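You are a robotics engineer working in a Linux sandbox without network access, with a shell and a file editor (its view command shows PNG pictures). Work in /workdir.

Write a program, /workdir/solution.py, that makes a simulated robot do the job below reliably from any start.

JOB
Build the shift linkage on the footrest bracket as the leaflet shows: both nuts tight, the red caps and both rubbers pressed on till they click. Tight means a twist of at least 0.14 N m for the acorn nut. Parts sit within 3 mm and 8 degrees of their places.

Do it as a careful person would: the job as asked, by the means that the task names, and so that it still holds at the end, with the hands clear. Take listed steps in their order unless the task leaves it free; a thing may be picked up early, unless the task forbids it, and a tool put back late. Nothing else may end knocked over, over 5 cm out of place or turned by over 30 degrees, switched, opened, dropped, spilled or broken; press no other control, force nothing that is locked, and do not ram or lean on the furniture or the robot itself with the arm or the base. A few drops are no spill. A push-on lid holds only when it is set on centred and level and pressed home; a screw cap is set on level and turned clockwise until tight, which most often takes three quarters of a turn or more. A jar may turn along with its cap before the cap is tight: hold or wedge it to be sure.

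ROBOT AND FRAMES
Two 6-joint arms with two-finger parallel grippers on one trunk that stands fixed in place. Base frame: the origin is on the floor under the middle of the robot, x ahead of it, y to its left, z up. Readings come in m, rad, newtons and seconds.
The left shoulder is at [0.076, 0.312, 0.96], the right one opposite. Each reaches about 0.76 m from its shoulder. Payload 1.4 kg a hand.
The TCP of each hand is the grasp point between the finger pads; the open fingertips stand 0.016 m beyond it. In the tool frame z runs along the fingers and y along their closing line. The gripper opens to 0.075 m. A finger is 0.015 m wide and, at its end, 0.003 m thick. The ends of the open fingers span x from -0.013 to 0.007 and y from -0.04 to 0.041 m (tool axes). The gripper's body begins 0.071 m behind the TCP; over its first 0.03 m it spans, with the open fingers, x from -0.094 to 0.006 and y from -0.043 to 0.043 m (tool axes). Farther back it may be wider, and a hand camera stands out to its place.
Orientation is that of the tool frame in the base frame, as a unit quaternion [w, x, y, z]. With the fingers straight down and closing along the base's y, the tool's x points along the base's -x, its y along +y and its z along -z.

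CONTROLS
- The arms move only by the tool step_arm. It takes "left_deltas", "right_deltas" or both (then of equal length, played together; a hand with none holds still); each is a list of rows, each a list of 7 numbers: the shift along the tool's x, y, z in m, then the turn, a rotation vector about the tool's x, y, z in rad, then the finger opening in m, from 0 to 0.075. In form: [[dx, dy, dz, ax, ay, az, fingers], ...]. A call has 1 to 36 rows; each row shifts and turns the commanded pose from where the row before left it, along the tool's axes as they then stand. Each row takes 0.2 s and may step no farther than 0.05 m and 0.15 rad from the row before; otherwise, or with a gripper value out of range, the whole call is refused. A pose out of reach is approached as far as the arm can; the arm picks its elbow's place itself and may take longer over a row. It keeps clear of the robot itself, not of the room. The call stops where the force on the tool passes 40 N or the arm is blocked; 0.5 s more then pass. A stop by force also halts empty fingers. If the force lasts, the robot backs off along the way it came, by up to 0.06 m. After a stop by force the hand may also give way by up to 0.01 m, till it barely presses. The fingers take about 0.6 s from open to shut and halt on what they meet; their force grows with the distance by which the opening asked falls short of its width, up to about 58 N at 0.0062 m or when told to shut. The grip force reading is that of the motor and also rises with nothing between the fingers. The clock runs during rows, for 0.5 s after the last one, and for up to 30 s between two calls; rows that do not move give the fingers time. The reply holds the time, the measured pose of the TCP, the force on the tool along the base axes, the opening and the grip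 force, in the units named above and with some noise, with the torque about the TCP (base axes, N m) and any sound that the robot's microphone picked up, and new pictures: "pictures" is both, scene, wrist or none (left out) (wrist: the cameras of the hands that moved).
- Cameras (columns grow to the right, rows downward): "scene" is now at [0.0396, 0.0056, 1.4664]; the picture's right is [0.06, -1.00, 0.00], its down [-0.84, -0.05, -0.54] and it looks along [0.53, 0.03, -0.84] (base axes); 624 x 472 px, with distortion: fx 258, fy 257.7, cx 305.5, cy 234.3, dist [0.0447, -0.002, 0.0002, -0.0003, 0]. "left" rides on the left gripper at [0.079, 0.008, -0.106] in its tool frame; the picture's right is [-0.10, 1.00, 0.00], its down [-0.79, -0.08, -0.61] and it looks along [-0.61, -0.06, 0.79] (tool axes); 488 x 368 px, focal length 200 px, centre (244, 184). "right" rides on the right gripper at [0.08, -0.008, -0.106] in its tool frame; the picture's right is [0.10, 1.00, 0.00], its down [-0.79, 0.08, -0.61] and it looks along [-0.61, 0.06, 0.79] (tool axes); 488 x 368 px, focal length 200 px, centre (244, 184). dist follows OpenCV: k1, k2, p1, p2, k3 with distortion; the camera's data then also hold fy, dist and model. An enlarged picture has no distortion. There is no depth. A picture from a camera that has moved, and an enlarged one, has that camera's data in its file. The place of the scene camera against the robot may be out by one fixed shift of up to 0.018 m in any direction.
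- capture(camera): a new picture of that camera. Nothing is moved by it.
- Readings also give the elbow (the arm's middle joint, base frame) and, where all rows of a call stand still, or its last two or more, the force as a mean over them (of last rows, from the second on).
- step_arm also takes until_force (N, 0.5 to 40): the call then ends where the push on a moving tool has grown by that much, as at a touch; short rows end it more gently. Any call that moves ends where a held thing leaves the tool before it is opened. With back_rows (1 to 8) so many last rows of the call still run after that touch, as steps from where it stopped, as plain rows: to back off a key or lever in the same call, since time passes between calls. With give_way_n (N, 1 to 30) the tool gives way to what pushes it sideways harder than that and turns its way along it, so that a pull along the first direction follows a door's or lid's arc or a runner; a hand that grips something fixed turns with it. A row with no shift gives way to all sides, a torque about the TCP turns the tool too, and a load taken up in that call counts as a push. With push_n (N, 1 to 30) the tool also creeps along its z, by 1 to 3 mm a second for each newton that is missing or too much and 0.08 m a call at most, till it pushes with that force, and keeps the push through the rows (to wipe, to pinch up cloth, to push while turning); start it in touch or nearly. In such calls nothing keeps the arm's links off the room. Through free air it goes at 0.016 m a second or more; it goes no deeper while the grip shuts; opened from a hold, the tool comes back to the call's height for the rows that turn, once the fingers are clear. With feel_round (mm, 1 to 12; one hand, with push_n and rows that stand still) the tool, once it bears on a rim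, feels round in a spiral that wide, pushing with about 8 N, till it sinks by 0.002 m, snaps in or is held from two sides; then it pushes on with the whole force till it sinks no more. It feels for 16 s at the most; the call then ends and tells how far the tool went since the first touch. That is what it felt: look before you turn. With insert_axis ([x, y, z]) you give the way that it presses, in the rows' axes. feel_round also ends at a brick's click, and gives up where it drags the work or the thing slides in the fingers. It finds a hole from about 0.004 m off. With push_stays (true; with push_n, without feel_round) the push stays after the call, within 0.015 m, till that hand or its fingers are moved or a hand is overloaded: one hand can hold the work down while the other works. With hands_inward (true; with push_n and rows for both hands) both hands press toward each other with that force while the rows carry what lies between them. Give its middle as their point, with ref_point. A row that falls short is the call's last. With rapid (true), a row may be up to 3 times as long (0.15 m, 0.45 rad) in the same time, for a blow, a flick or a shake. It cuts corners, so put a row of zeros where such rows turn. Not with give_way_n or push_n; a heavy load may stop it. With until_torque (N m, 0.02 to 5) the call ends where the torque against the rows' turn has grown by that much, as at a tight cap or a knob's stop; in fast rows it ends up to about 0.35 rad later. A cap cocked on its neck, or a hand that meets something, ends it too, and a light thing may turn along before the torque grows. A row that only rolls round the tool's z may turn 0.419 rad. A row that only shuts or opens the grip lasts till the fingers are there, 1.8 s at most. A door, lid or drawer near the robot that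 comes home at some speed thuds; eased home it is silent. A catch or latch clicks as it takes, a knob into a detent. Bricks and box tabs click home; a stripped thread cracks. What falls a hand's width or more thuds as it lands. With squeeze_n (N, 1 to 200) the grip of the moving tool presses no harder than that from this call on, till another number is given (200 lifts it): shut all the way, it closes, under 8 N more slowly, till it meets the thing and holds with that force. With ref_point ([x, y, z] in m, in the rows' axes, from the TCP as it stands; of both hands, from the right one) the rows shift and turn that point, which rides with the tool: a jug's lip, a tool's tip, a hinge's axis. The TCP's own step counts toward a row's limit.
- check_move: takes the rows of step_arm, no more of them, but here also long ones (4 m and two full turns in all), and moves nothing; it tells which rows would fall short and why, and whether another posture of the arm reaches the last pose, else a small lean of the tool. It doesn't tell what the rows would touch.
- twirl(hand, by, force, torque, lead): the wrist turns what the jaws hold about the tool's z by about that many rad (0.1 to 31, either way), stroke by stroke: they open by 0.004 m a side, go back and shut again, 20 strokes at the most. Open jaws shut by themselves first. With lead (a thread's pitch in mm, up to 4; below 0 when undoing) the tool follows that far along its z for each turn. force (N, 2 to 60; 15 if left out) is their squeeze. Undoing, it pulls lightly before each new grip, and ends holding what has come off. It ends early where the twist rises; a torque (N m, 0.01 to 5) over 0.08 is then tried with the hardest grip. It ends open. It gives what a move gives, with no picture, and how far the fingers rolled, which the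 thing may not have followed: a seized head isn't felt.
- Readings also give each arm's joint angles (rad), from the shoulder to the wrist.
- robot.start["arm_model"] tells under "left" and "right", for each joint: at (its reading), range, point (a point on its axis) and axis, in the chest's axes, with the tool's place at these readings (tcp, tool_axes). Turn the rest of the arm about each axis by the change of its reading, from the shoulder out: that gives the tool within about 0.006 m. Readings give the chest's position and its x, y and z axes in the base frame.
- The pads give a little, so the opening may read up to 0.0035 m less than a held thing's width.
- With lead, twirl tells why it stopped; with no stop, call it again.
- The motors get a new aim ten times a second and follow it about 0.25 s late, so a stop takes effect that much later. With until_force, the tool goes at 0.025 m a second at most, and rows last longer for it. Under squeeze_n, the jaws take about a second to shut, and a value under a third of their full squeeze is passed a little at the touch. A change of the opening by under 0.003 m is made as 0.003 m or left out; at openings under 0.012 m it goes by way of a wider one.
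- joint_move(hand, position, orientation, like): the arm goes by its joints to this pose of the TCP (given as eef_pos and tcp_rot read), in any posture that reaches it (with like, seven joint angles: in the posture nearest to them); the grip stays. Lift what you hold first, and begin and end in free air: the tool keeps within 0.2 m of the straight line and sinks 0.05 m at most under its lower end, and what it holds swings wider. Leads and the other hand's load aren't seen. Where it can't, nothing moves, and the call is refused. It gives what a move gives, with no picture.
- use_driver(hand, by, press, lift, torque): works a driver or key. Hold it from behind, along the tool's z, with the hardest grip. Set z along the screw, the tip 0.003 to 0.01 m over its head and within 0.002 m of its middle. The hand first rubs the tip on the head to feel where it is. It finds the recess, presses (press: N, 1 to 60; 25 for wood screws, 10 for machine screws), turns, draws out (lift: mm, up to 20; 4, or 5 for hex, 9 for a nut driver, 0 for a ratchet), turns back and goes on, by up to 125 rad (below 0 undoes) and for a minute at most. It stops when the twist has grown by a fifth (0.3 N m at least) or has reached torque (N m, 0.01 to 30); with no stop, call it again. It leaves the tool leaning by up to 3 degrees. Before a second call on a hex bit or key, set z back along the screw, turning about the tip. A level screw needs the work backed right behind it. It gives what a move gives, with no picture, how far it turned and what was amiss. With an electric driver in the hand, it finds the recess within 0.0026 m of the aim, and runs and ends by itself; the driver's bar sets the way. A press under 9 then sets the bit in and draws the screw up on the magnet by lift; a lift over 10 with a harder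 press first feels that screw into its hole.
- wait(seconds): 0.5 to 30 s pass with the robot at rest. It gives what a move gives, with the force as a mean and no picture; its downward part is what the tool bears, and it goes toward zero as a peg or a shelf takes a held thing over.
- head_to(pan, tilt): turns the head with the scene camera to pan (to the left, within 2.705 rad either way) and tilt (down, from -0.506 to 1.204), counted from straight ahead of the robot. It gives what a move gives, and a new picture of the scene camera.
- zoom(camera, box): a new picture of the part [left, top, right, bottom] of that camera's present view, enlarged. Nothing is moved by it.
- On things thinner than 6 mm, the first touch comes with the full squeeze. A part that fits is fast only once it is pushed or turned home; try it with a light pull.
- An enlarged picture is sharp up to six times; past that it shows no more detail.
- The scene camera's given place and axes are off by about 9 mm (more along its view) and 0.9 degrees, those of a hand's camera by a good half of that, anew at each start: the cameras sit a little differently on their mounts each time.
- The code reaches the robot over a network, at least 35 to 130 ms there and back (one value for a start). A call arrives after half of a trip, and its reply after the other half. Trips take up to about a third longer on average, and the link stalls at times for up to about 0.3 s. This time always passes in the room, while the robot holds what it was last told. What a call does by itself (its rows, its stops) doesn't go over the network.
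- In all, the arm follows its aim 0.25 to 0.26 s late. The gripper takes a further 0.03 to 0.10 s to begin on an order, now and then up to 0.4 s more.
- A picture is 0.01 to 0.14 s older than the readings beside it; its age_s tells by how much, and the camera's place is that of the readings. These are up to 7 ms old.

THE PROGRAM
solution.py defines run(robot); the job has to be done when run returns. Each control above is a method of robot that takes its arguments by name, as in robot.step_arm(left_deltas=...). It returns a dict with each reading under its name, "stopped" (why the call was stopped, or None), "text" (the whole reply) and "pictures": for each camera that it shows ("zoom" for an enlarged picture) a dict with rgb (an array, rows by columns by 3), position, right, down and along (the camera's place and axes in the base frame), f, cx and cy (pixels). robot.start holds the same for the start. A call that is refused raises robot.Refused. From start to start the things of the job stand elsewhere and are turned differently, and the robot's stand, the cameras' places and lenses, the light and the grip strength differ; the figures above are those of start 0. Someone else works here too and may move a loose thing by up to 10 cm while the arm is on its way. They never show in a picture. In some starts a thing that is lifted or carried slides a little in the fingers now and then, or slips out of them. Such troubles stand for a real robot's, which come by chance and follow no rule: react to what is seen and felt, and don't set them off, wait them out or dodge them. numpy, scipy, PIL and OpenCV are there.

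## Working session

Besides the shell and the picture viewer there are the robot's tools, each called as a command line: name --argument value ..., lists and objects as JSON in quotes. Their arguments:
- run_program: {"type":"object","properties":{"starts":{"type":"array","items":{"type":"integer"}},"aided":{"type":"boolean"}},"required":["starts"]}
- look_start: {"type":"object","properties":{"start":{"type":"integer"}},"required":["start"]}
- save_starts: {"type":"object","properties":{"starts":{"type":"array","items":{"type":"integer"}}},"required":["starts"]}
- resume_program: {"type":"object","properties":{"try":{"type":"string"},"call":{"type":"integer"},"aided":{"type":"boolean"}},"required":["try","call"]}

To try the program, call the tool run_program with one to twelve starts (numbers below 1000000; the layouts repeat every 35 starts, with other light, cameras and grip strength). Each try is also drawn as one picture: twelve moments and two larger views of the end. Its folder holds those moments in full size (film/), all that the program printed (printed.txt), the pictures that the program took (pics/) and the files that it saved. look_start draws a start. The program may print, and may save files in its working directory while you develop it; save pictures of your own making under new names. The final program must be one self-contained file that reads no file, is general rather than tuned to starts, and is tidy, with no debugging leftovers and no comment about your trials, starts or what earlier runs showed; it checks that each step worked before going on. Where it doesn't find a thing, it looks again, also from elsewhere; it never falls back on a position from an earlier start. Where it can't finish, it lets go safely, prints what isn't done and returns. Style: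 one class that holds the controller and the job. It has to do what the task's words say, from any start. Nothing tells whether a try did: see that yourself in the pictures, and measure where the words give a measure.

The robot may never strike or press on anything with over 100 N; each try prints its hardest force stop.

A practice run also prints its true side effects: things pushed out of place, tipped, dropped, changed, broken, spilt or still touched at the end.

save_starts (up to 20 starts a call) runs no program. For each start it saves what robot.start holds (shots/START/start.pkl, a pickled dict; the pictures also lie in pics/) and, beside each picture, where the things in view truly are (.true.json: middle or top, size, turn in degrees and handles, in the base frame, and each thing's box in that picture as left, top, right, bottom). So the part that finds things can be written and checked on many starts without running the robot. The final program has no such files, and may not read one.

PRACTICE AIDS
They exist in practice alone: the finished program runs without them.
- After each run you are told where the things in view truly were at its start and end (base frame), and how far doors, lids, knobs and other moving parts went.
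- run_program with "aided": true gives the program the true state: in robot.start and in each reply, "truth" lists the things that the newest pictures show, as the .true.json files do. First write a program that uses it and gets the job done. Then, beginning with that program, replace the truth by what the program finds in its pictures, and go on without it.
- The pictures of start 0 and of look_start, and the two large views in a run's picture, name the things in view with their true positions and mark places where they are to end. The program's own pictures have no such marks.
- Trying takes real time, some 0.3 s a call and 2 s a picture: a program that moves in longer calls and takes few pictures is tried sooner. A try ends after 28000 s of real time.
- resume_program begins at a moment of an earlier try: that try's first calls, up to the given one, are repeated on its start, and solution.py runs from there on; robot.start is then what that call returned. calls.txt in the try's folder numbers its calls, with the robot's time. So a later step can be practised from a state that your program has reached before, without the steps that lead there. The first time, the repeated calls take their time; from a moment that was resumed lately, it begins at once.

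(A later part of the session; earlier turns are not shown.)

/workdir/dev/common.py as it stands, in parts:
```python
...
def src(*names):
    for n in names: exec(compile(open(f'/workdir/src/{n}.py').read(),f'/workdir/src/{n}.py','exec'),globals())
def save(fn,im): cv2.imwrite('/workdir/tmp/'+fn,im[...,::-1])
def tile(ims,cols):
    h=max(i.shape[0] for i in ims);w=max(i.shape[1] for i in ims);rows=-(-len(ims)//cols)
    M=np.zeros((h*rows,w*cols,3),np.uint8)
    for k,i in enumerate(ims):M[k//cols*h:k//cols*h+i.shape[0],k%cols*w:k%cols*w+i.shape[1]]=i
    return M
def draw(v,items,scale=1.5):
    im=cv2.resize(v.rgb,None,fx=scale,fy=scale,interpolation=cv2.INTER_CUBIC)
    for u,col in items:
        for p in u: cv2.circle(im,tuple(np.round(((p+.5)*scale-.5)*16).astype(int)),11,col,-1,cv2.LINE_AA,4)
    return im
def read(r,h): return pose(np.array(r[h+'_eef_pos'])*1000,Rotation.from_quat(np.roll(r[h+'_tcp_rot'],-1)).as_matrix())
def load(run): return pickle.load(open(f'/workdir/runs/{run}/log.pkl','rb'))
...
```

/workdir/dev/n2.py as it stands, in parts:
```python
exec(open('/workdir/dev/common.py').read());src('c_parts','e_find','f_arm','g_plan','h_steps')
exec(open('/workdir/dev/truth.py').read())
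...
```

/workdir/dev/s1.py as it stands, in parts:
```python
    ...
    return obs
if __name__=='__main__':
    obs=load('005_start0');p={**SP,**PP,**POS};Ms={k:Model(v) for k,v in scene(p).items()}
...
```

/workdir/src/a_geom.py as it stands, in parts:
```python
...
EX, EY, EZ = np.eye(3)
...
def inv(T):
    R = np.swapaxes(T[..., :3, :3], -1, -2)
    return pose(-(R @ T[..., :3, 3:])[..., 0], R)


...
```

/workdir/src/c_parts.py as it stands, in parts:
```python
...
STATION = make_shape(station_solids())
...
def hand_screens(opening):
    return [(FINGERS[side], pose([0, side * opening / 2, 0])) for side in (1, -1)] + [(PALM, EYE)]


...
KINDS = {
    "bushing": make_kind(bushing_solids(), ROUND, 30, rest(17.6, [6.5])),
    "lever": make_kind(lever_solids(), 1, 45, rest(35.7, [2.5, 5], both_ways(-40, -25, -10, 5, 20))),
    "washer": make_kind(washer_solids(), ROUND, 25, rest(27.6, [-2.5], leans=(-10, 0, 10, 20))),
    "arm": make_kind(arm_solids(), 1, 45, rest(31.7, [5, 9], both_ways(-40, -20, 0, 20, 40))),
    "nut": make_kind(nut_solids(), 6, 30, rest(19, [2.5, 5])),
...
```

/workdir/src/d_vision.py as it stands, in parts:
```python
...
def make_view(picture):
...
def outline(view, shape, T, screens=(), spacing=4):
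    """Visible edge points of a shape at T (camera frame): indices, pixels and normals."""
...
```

```bash
cd /workdir; sed -n '/ 68 /,$p' runs/012_start1/log.txt | cut -c1-190 | sed 's/ T \[[^]]*\]//' | tail -72
cat > dev/show.py <<'E'
exec(open('/workdir/dev/common.py').read());src('c_parts')
def unpack(d):
    rgb=cv2.imdecode(d['jpg'],1);return make_view(dict(rgb=rgb,f=d['f'],cx=d['centre'][0]+.5,cy=d['centre'][1]+.5,position=[0,0,0],right=EX,down=EY,along=EZ))
def shape_of(k):return STATION if k=='station' else KINDS[k].shape
def overlay(l,vi,scale=1.25,dots=True):
    v=unpack(l['views'][vi]);M=l['mount'];C=[(s,inv(M)@p,-.7) for s,p in hand_screens(l['width'])]
    P=[(shape_of(k),inv(M if r else l['T']@M)@T,r) for k,T,r,_ in l['targets']]
    it=[(outline(v,s,T,C+[(a,b,.15) for a,b,_ in P if b is not T],spacing=6)[1],(255,0,255) if r else(0,255,0) if s is STATION else(0,255,255)) for s,T,r in P]
    im=draw(v,it if dots else [],scale);cv2.putText(im,str(l['n']),(4,16),0,.6,(255,255,0),2);return im
if __name__=='__main__':
    L=pickle.load(open(f'/workdir/runs/{sys.argv[1]}/looks.pkl','rb'));ims=[]
    for a in sys.argv[2:]:
        n=int(a.strip('wr'));l=min(L,key=lambda l:abs(l['n']-n));ims.append(overlay(l,0 if 'w' in a else -1,1.25 if len(sys.argv)>6 else 1.6,'r' not in a))
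    save('a.png',tile(ims,3 if len(ims)>4 else min(2,len(ims))))
E
python3 dev/show.py 012_start1 58w 67w 95 112 130 158
```

```text
(no output)
```

View /workdir/tmp/a.png

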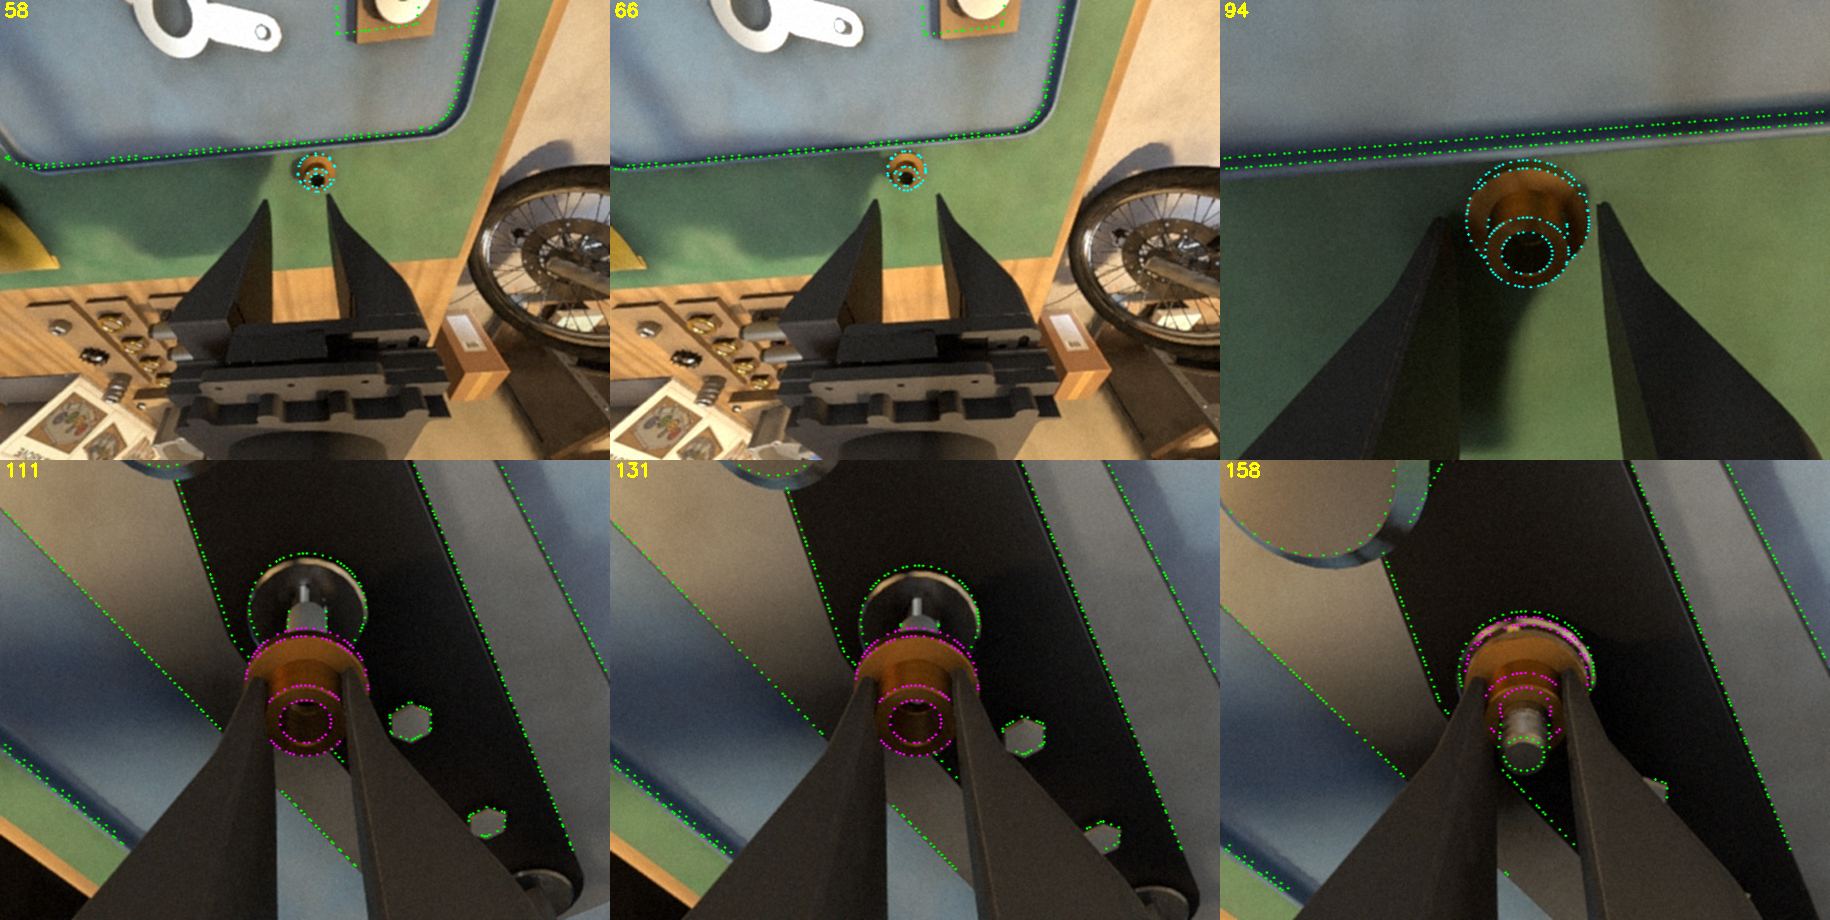

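```bash
cd /workdir; awk '$1>=24 && $1<34' runs/012_start1/log.txt | grep look | cut -c1-170;  awk '$1>=56' runs/012_start1/log.txt | cut -c1-190 | sed 's/ T \[[^]]*\]//' | awk 'NR<12 || NR>26'; python3 dev/show.py 012_start1 25w 27w 29w 31w 33w 39w
```

```text
  25     look sc 0.63/889 d [6.6 0.1 3.9 -0.9 -3.3 3.0]
  27     look sc 0.53/892 d [2.0 -3.5 2.4 1.2 1.3 0.1]
  29     look sc 0.58/890 d [3.4 -0.4 -1.6 0.6 0.7 -0.2]
  31     look sc 0.57/554 d [5.8 -1.4 4.1 0.5 1.2 0.6]
  33     look sc 0.39/800 d [0.6 1.7 1.8 -0.3 0.7 -0.2]
  56 step l 13 cmd [162.3 35.9 -192.7] at [-29.5 350.1 66.4] F [-0.8 -0.4 0.8] w 32.5/0   
  58     look sc 0.48/484 d [2.8 1.3 -2.4 -0.6 0.0 -0.4] bushing 0.84 at [-39.0 354.5 -3.9] 121.0
  59 step l 2 cmd [-12.5 2.8 -0.2] at [-39.7 351.0 60.1] F [0.9 0.8 -0.6] w 32.5/0   
  61     look sc 0.48/482 d [1.5 -0.9 -1.3 -0.1 0.1 -0.3] bushing 0.89 at [-37.8 354.4 -3.8] 121.0
  62 step l 1 cmd [0.2 4.7 4.9] at [-39.6 354.3 62.7] F [0.8 1.4 0.3] w 32.5/0   
  64     look sc 0.56/469 d [0.7 -1.5 -0.8 -0.2 -0.0 0.0] bushing 0.90 at [-37.6 351.8 -3.7] 121.0
  66     look sc 0.54/470 d [0.0 0.1 -0.1 -0.1 0.0 -0.0] bushing 0.89 at [-37.6 351.7 -3.7] 121.0
  67 step l 3 cmd [1.0 -0.3 -20.6] at [-35.3 355.7 47.1] F [0.7 -0.3 0.3] w 32.5/0   
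  69     look sc 0.68/482 d [-0.6 -0.8 0.5 -0.1 -0.1 0.2] bushing 0.87 at [-38.1 351.2 -3.8] 121.0
  70 step l 1 cmd [-1.7 -3.3 -6.8] at [-37.3 352.8 40.1] F [0.2 0.5 0.6] w 32.5/0   
  72     look sc 0.63/490 d [-0.1 -0.2 0.4 -0.0 0.0 0.0] bushing 0.83 at [-38.0 351.3 -3.9] 121.0
  97     look sc 0.52/509 d [-0.2 0.2 0.1 0.0 0.0 0.1] bushing 0.76 at [-38.5 351.3 -4.0] 121.0
  98 step l 3 cmd [0.0 0.0 0.0] at [-39.8 351.1 17.5] F [0.4 0.0 -0.6] w 16.8/28 {'squeeze_n': 30}  
  99 step l 3 cmd [0.4 0.1 24.6] at [-41.9 349.0 39.7] F [-1.0 -0.2 -0.9] w 16.8/29   
 101     look sc 0.60/490 d [-0.7 0.6 0.2 -0.0 -0.0 0.1] held 0.74 slid [-0.6 -0.0 0.1 -0.2 -0.9 -0.0] at [-42.8 350.2 17.9] tilt [1.0 -0.7] yaw 120.9
 102 step l 36 cmd [-171.4 -29.5 133.5] at [-4.5 43.8 176.2] F [-1.2 0.4 0.1] w 16.8/28   
 103 step l 5 cmd [0.1 1.5 -79.4] at [-3.2 42.9 100.2] F [-0.5 -0.2 0.0] w 16.8/28   
 105     look sc 0.67/1352 d [2.7 3.0 -0.9 -0.0 1.0 -0.0] held 0.79 slid [0.2 -0.1 -0.5 -0.2 0.7 0.1] at [-0.6 46.6 77.9] tilt [-0.5 -1.8] yaw -89.8
 106 step l 2 cmd [-4.3 -6.3 -18.2] at [-4.6 41.3 81.9] F [0.8 0.6 0.2] w 16.8/28   
 108     look sc 0.67/1308 d [0.5 1.2 -0.3 0.1 0.2 0.1] held 0.80 slid [0.5 0.1 -1.2 0.2 -0.7 0.1] at [-4.0 42.7 60.9] tilt [0.8 1.0] yaw -89.7
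 109 step l 1 cmd [-0.9 -3.0 -1.3] at [-5.5 38.4 79.2] F [0.2 -0.4 -0.2] w 16.8/28   
 111     look sc 0.67/1324 d [-0.2 0.2 -0.3 -0.1 -0.0 0.0] held 0.75 slid [0.4 0.1 -1.1 0.1 -0.8 0.0] at [-5.5 38.8 58.2] tilt [0.4 0.8] yaw -89.8
 112 step l 1 cmd [0.2 0.8 0.9] at [-5.7 38.8 79.0] F [0.2 -0.5 0.7] w 16.8/28   
 114     look sc 0.66/1330 d [-0.0 -0.2 -0.1 -0.0 0.0 -0.1] held 0.76 slid [0.4 0.1 -1.2 0.1 -0.9 -0.0] at [-5.5 38.8 58.2] tilt [0.4 0.9] yaw -89.7
 115 step l 1 cmd [0.2 0.7 0.9] at [-5.7 39.3 79.1] F [-0.2 0.6 -0.1] w 16.8/28   
 117     look sc 0.68/1321 d [0.2 0.0 0.3 0.0 0.0 0.0] held 0.77 slid [0.5 0.2 -1.3 0.2 -1.0 0.0] at [-5.0 39.8 58.8] tilt [0.2 0.3] yaw -89.7
 119     look sc 0.68/1313 d [0.0 -0.0 0.0 -0.0 0.0 -0.0] held 0.73 slid [0.5 0.3 -1.2 0.1 -0.9 0.0] at [-4.9 39.7 58.7] tilt [0.1 0.3] yaw -89.7
 120 step l 1 cmd [-0.1 0.2 -1.1] at [-5.8 38.9 78.9] F [-1.1 1.1 0.6] w 16.8/28   
 122     look sc 0.67/1323 d [0.1 0.4 -0.2 -0.0 0.0 -0.0] held 0.79 slid [0.4 0.1 -1.2 0.2 -0.9 0.1] at [-5.3 39.8 58.0] tilt [0.3 0.2] yaw -89.7
 123 step l 1 cmd [0.1 0.1 -2.0] at [-5.9 39.3 78.0] F [0.4 0.1 -0.3] w 16.8/28   
 125     look sc 0.67/1312 d [0.2 0.0 -0.1 -0.0 -0.1 0.0] held 0.75 slid [0.4 0.1 -1.2 0.2 -1.0 0.1] at [-5.3 39.8 57.2] tilt [0.4 0.3] yaw -89.7
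 126 step l 1 cmd [0.1 0.1 -2.0] at [-5.5 39.4 76.2] F [1.7 -0.2 -0.7] w 16.8/28   
 128     look sc 0.68/1304 d [-0.1 0.1 -0.2 0.0 0.1 0.1] held 0.77 slid [0.6 0.1 -1.3 0.2 -0.8 0.1] at [-5.0 40.2 55.5] tilt [-0.0 -0.2] yaw -89.8
 129 step l 1 cmd [-0.0 -0.1 -2.0] at [-4.9 39.9 75.2] F [0.2 -0.8 0.0] w 16.8/28   
 131     look sc 0.67/1331 d [-0.8 -0.4 -0.2 -0.0 -0.1 -0.1] held 0.74 slid [0.5 0.1 -1.2 0.2 -0.7 0.1] at [-5.1 40.1 54.3] tilt [-0.1 -0.2] yaw -89.8
 132 step l 1 cmd [0.1 -0.0 -2.0] at [-5.9 38.5 71.9] F [0.8 -0.9 0.4] w 16.8/28   
 134     look sc 0.68/1300 d [0.7 0.7 0.9 -0.1 0.0 0.1] held 0.70 slid [0.4 0.3 -1.2 0.1 -0.9 0.1] at [-4.6 39.7 52.2] tilt [-0.0 0.0] yaw -89.8
 135 step l 1 cmd [-0.3 0.2 -2.0] at [-5.5 39.3 71.4] F [0.6 -0.3 -0.2] w 16.8/28   
 137     look sc 0.66/1286 d [0.1 0.1 -0.4 0.1 0.1 -0.0] held 0.75 slid [0.2 -0.0 -0.9 0.3 -1.1 0.0] at [-5.1 39.8 50.0] tilt [0.2 0.0] yaw -89.7
 138 step l 3 cmd [-0.1 0.1 -5.9] at [-5.5 39.3 64.3] F [-0.3 0.8 -0.6] w 16.8/28   
 140     look sc 0.67/1219 d [0.1 0.3 0.1 -0.1 -0.0 0.0] held 0.74 slid [0.4 0.2 -0.9 -0.0 -0.8 0.0] at [-4.8 40.0 43.5] tilt [-0.3 -0.1] yaw -89.7
 141 step l 3 cmd [-0.0 0.0 -5.9] at [-4.8 40.0 58.6] F [0.0 0.0 -0.6] w 16.8/28   
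 143     look sc 0.64/1186 d [-0.7 -0.3 -0.1 0.0 0.2 -0.0] held 0.73 slid [0.3 0.0 -1.3 0.1 -1.3 0.0] at [-5.1 40.2 37.9] tilt [-0.0 0.4] yaw -89.6
 144 step l 3 cmd [-0.1 0.0 -5.9] at [-5.6 39.1 52.8] F [0.6 -0.5 -0.1] w 16.8/28   
 146     look sc 0.63/1181 d [0.2 0.5 0.1 -0.0 -0.1 -0.0] held 0.68 slid [0.1 -0.0 -0.9 0.1 -1.3 0.0] at [-5.1 40.0 31.9] tilt [-0.0 0.3] yaw -89.7
 147 step l 3 cmd [-0.1 0.0 -5.9] at [-5.5 39.4 48.2] F [0.0 1.0 2.2] w 16.8/28   
 149     look sc 0.62/1122 d [0.1 0.3 0.1 0.0 -0.0 -0.0] held 0.58 slid [1.4 0.2 -0.4 -0.1 2.8 0.1] at [-4.2 41.1 26.9] tilt [-2.3 -3.2] yaw -89.7
 150 step l 2 cmd [-0.0 0.0 -4.8] at [-5.2 39.7 48.0] F [-0.9 0.7 3.9] w 16.8/28   
 152     look sc 0.61/1133 d [-0.2 0.0 0.3 0.0 0.1 0.0] held 0.55 slid [1.2 0.2 -0.3 -0.1 2.6 0.0] at [-4.3 40.9 26.7] tilt [-2.3 -3.0] yaw -89.6
 153 step l 2 cmd [-0.0 0.0 -4.6] at [-5.2 39.9 48.1] F [-1.4 -0.2 5.6] w 16.8/28   
 155     look sc 0.61/1156 d [0.0 -0.2 -0.0 -0.1 -0.1 -0.0] held 0.61 slid [1.0 0.2 -0.1 -0.1 1.8 0.0] at [-4.3 40.7 26.4] tilt [-1.9 -2.4] yaw -89.6
 156 step l 2 cmd [-0.0 0.0 -4.3] at [-5.1 39.6 47.9] F [-1.9 0.1 5.8] w 16.8/28   
 158     look sc 0.61/1152 d [-0.0 0.0 0.2 0.0 -0.1 0.0] held 0.49 slid [2.0 0.2 1.2 0.2 -0.8 0.1] at [-3.7 41.6 25.1] tilt [-0.5 -0.4] yaw -89.7
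 158 the bushing does not go home
```

View /workdir/tmp/a.png

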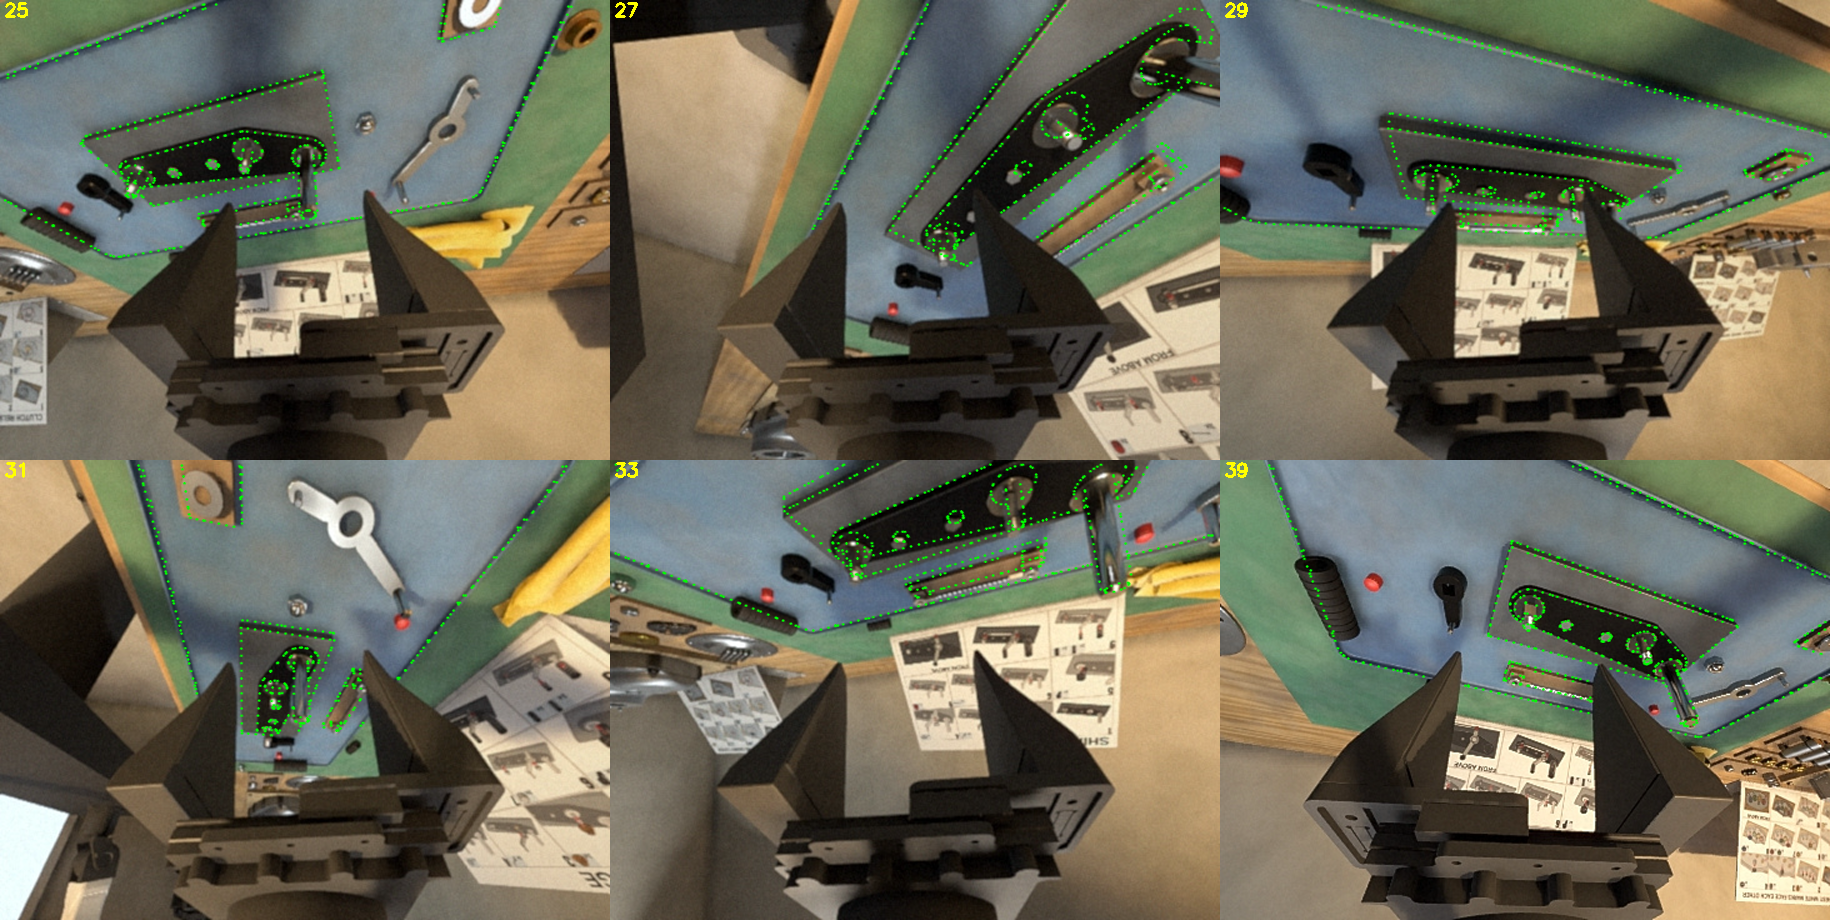

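```bash
cd /workdir; cat > solution.py <<'E'
import numpy as np
def run(robot):
    def go(rows,**k):
        r=robot.step_arm(left_deltas=rows,**k)
        ex=[l for l in r['text'].split('\n') if not l.startswith(('time_s','left_','right_','chest','head pan','left joints','right joints','truth'))]
        print(k,r['time_s'],r['left_eef_pos'],r['left_ft_force'],r['stopped'],ex)
    for k in range(8):go([[0,0,.0025,0,0,0,0]]*2)
    go([[0]*7]*10,push_n=15)
    go([[0]*7]*10,push_n=25)
    go([[0]*7]*2)
    go([[0]*6+[.03]]*3)
    go([[0,0,-.01,0,0,0,.03]]*5)
    robot.capture(camera='left')
E
```

```text
(no output)
```

resume_program --try "012_start1" --call 158

```text
start 1: the program ran to its end; ended at 147 s after 14 calls; force stops 0; side effects: sl bush is still touched; picture: runs/013_start1/film.png
truly, at the start (base frame, m): pivot bushing middle [0.385, 0.429, 0.748], turned 31.0 degrees; shift lever middle [0.462, 0.321, 0.768], turned -105.0 degrees; thrust washer middle [0.34, 0.335, 0.759], turned -90.0 degrees; shift arm middle [0.438, -0.101, 0.76], turned 99.0 degrees; shift rod middle [0.535, 0.07, 0.764], turned -90.0 degrees; acorn nut middle [0.421, 0.25, 0.753], turned 61.0 degrees; acorn nut middle [0.354, -0.307, 0.749], turned 111.0 degrees; rod retaining cap middle [0.54, 0.25, 0.751], turned -90.0 degrees; rod retaining cap middle [0.446, -0.184, 0.751], turned 149.0 degrees; small toe rubber middle [0.61, -0.109, 0.75], turned -8.0 degrees; large foot peg rubber middle [0.48, -0.228, 0.76], turned 95.0 degrees; footrest bracket middle [0.415, 0.08, 0.797], turned -90.0 degrees; blue job tray middle [0.44, 0.08, 0.746], turned -90.0 degrees; washer rest middle [0.34, 0.335, 0.751], turned -90.0 degrees; adjuster nut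 middle [0.386, -0.38, 0.752], turned -90.0 degrees; rod rest middle [0.535, 0.07, 0.752], turned -90.0 degrees
truly, at the end (base frame, m): pivot bushing middle [0.41, 0.12, 0.778], turned 177.0 degrees; shift lever middle [0.462, 0.321, 0.768], turned -105.0 degrees; thrust washer middle [0.34, 0.335, 0.759], turned -90.0 degrees; shift arm middle [0.438, -0.101, 0.76], turned 99.0 degrees; shift rod middle [0.535, 0.07, 0.764], turned -90.0 degrees; acorn nut middle [0.421, 0.25, 0.753], turned 61.0 degrees; acorn nut middle [0.354, -0.307, 0.749], turned 111.0 degrees; rod retaining cap middle [0.446, -0.184, 0.751], turned 149.0 degrees; small toe rubber middle [0.61, -0.109, 0.75], turned -8.0 degrees; large foot peg rubber middle [0.48, -0.228, 0.76], turned 95.0 degrees; footrest bracket middle [0.415, 0.08, 0.797], turned -90.0 degrees; blue job tray middle [0.44, 0.08, 0.746], turned -90.0 degrees; rod rest middle [0.535, 0.07, 0.752], turned -90.0 degrees; washer rest middle [0.34, 0.335, 0.751], turned -90.0 degrees; lock spring middle [0.387, -0.46, 0.756], turned -90.0 degrees; adjuster nut middle [0.386, -0.38, 0.752], turned -90.0 degrees
{} 130.3 [0.4126, 0.116, 0.7892] [-1.8, 0.1, 11.0] None []
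{} 131.3 [0.4127, 0.1162, 0.7888] [-3.2, -1.3, 13.6] None []
{} 132.3 [0.4124, 0.116, 0.7887] [-2.1, -0.8, 14.4] None []
{} 133.3 [0.4124, 0.1161, 0.7882] [-4.0, -0.1, 16.6] None []
{} 134.3 [0.4125, 0.116, 0.7879] [-6.3, -0.1, 19.3] None []
{} 135.3 [0.4125, 0.116, 0.7876] [-6.6, -0.4, 22.1] None []
{} 136.4 [0.4125, 0.1156, 0.7874] [-8.2, 0.1, 24.8] None []
{} 137.4 [0.4126, 0.1156, 0.787] [-8.7, 0.6, 28.1] None []
{'push_n': 15} 140.0 [0.4126, 0.1159, 0.7879] [-5.0, -0.1, 16.9] None []
{'push_n': 25} 142.6 [0.4128, 0.1158, 0.7873] [-6.3, -0.7, 24.3] None []
{} 143.6 [0.4128, 0.1158, 0.7873] [-7.1, 0.5, 23.7] None []
{} 144.8 [0.4178, 0.1131, 0.7877] [-4.6, -0.9, 22.9] None []
{} 146.4 [0.4147, 0.1143, 0.79] [-1.6, -0.8, 1.5] None []
```

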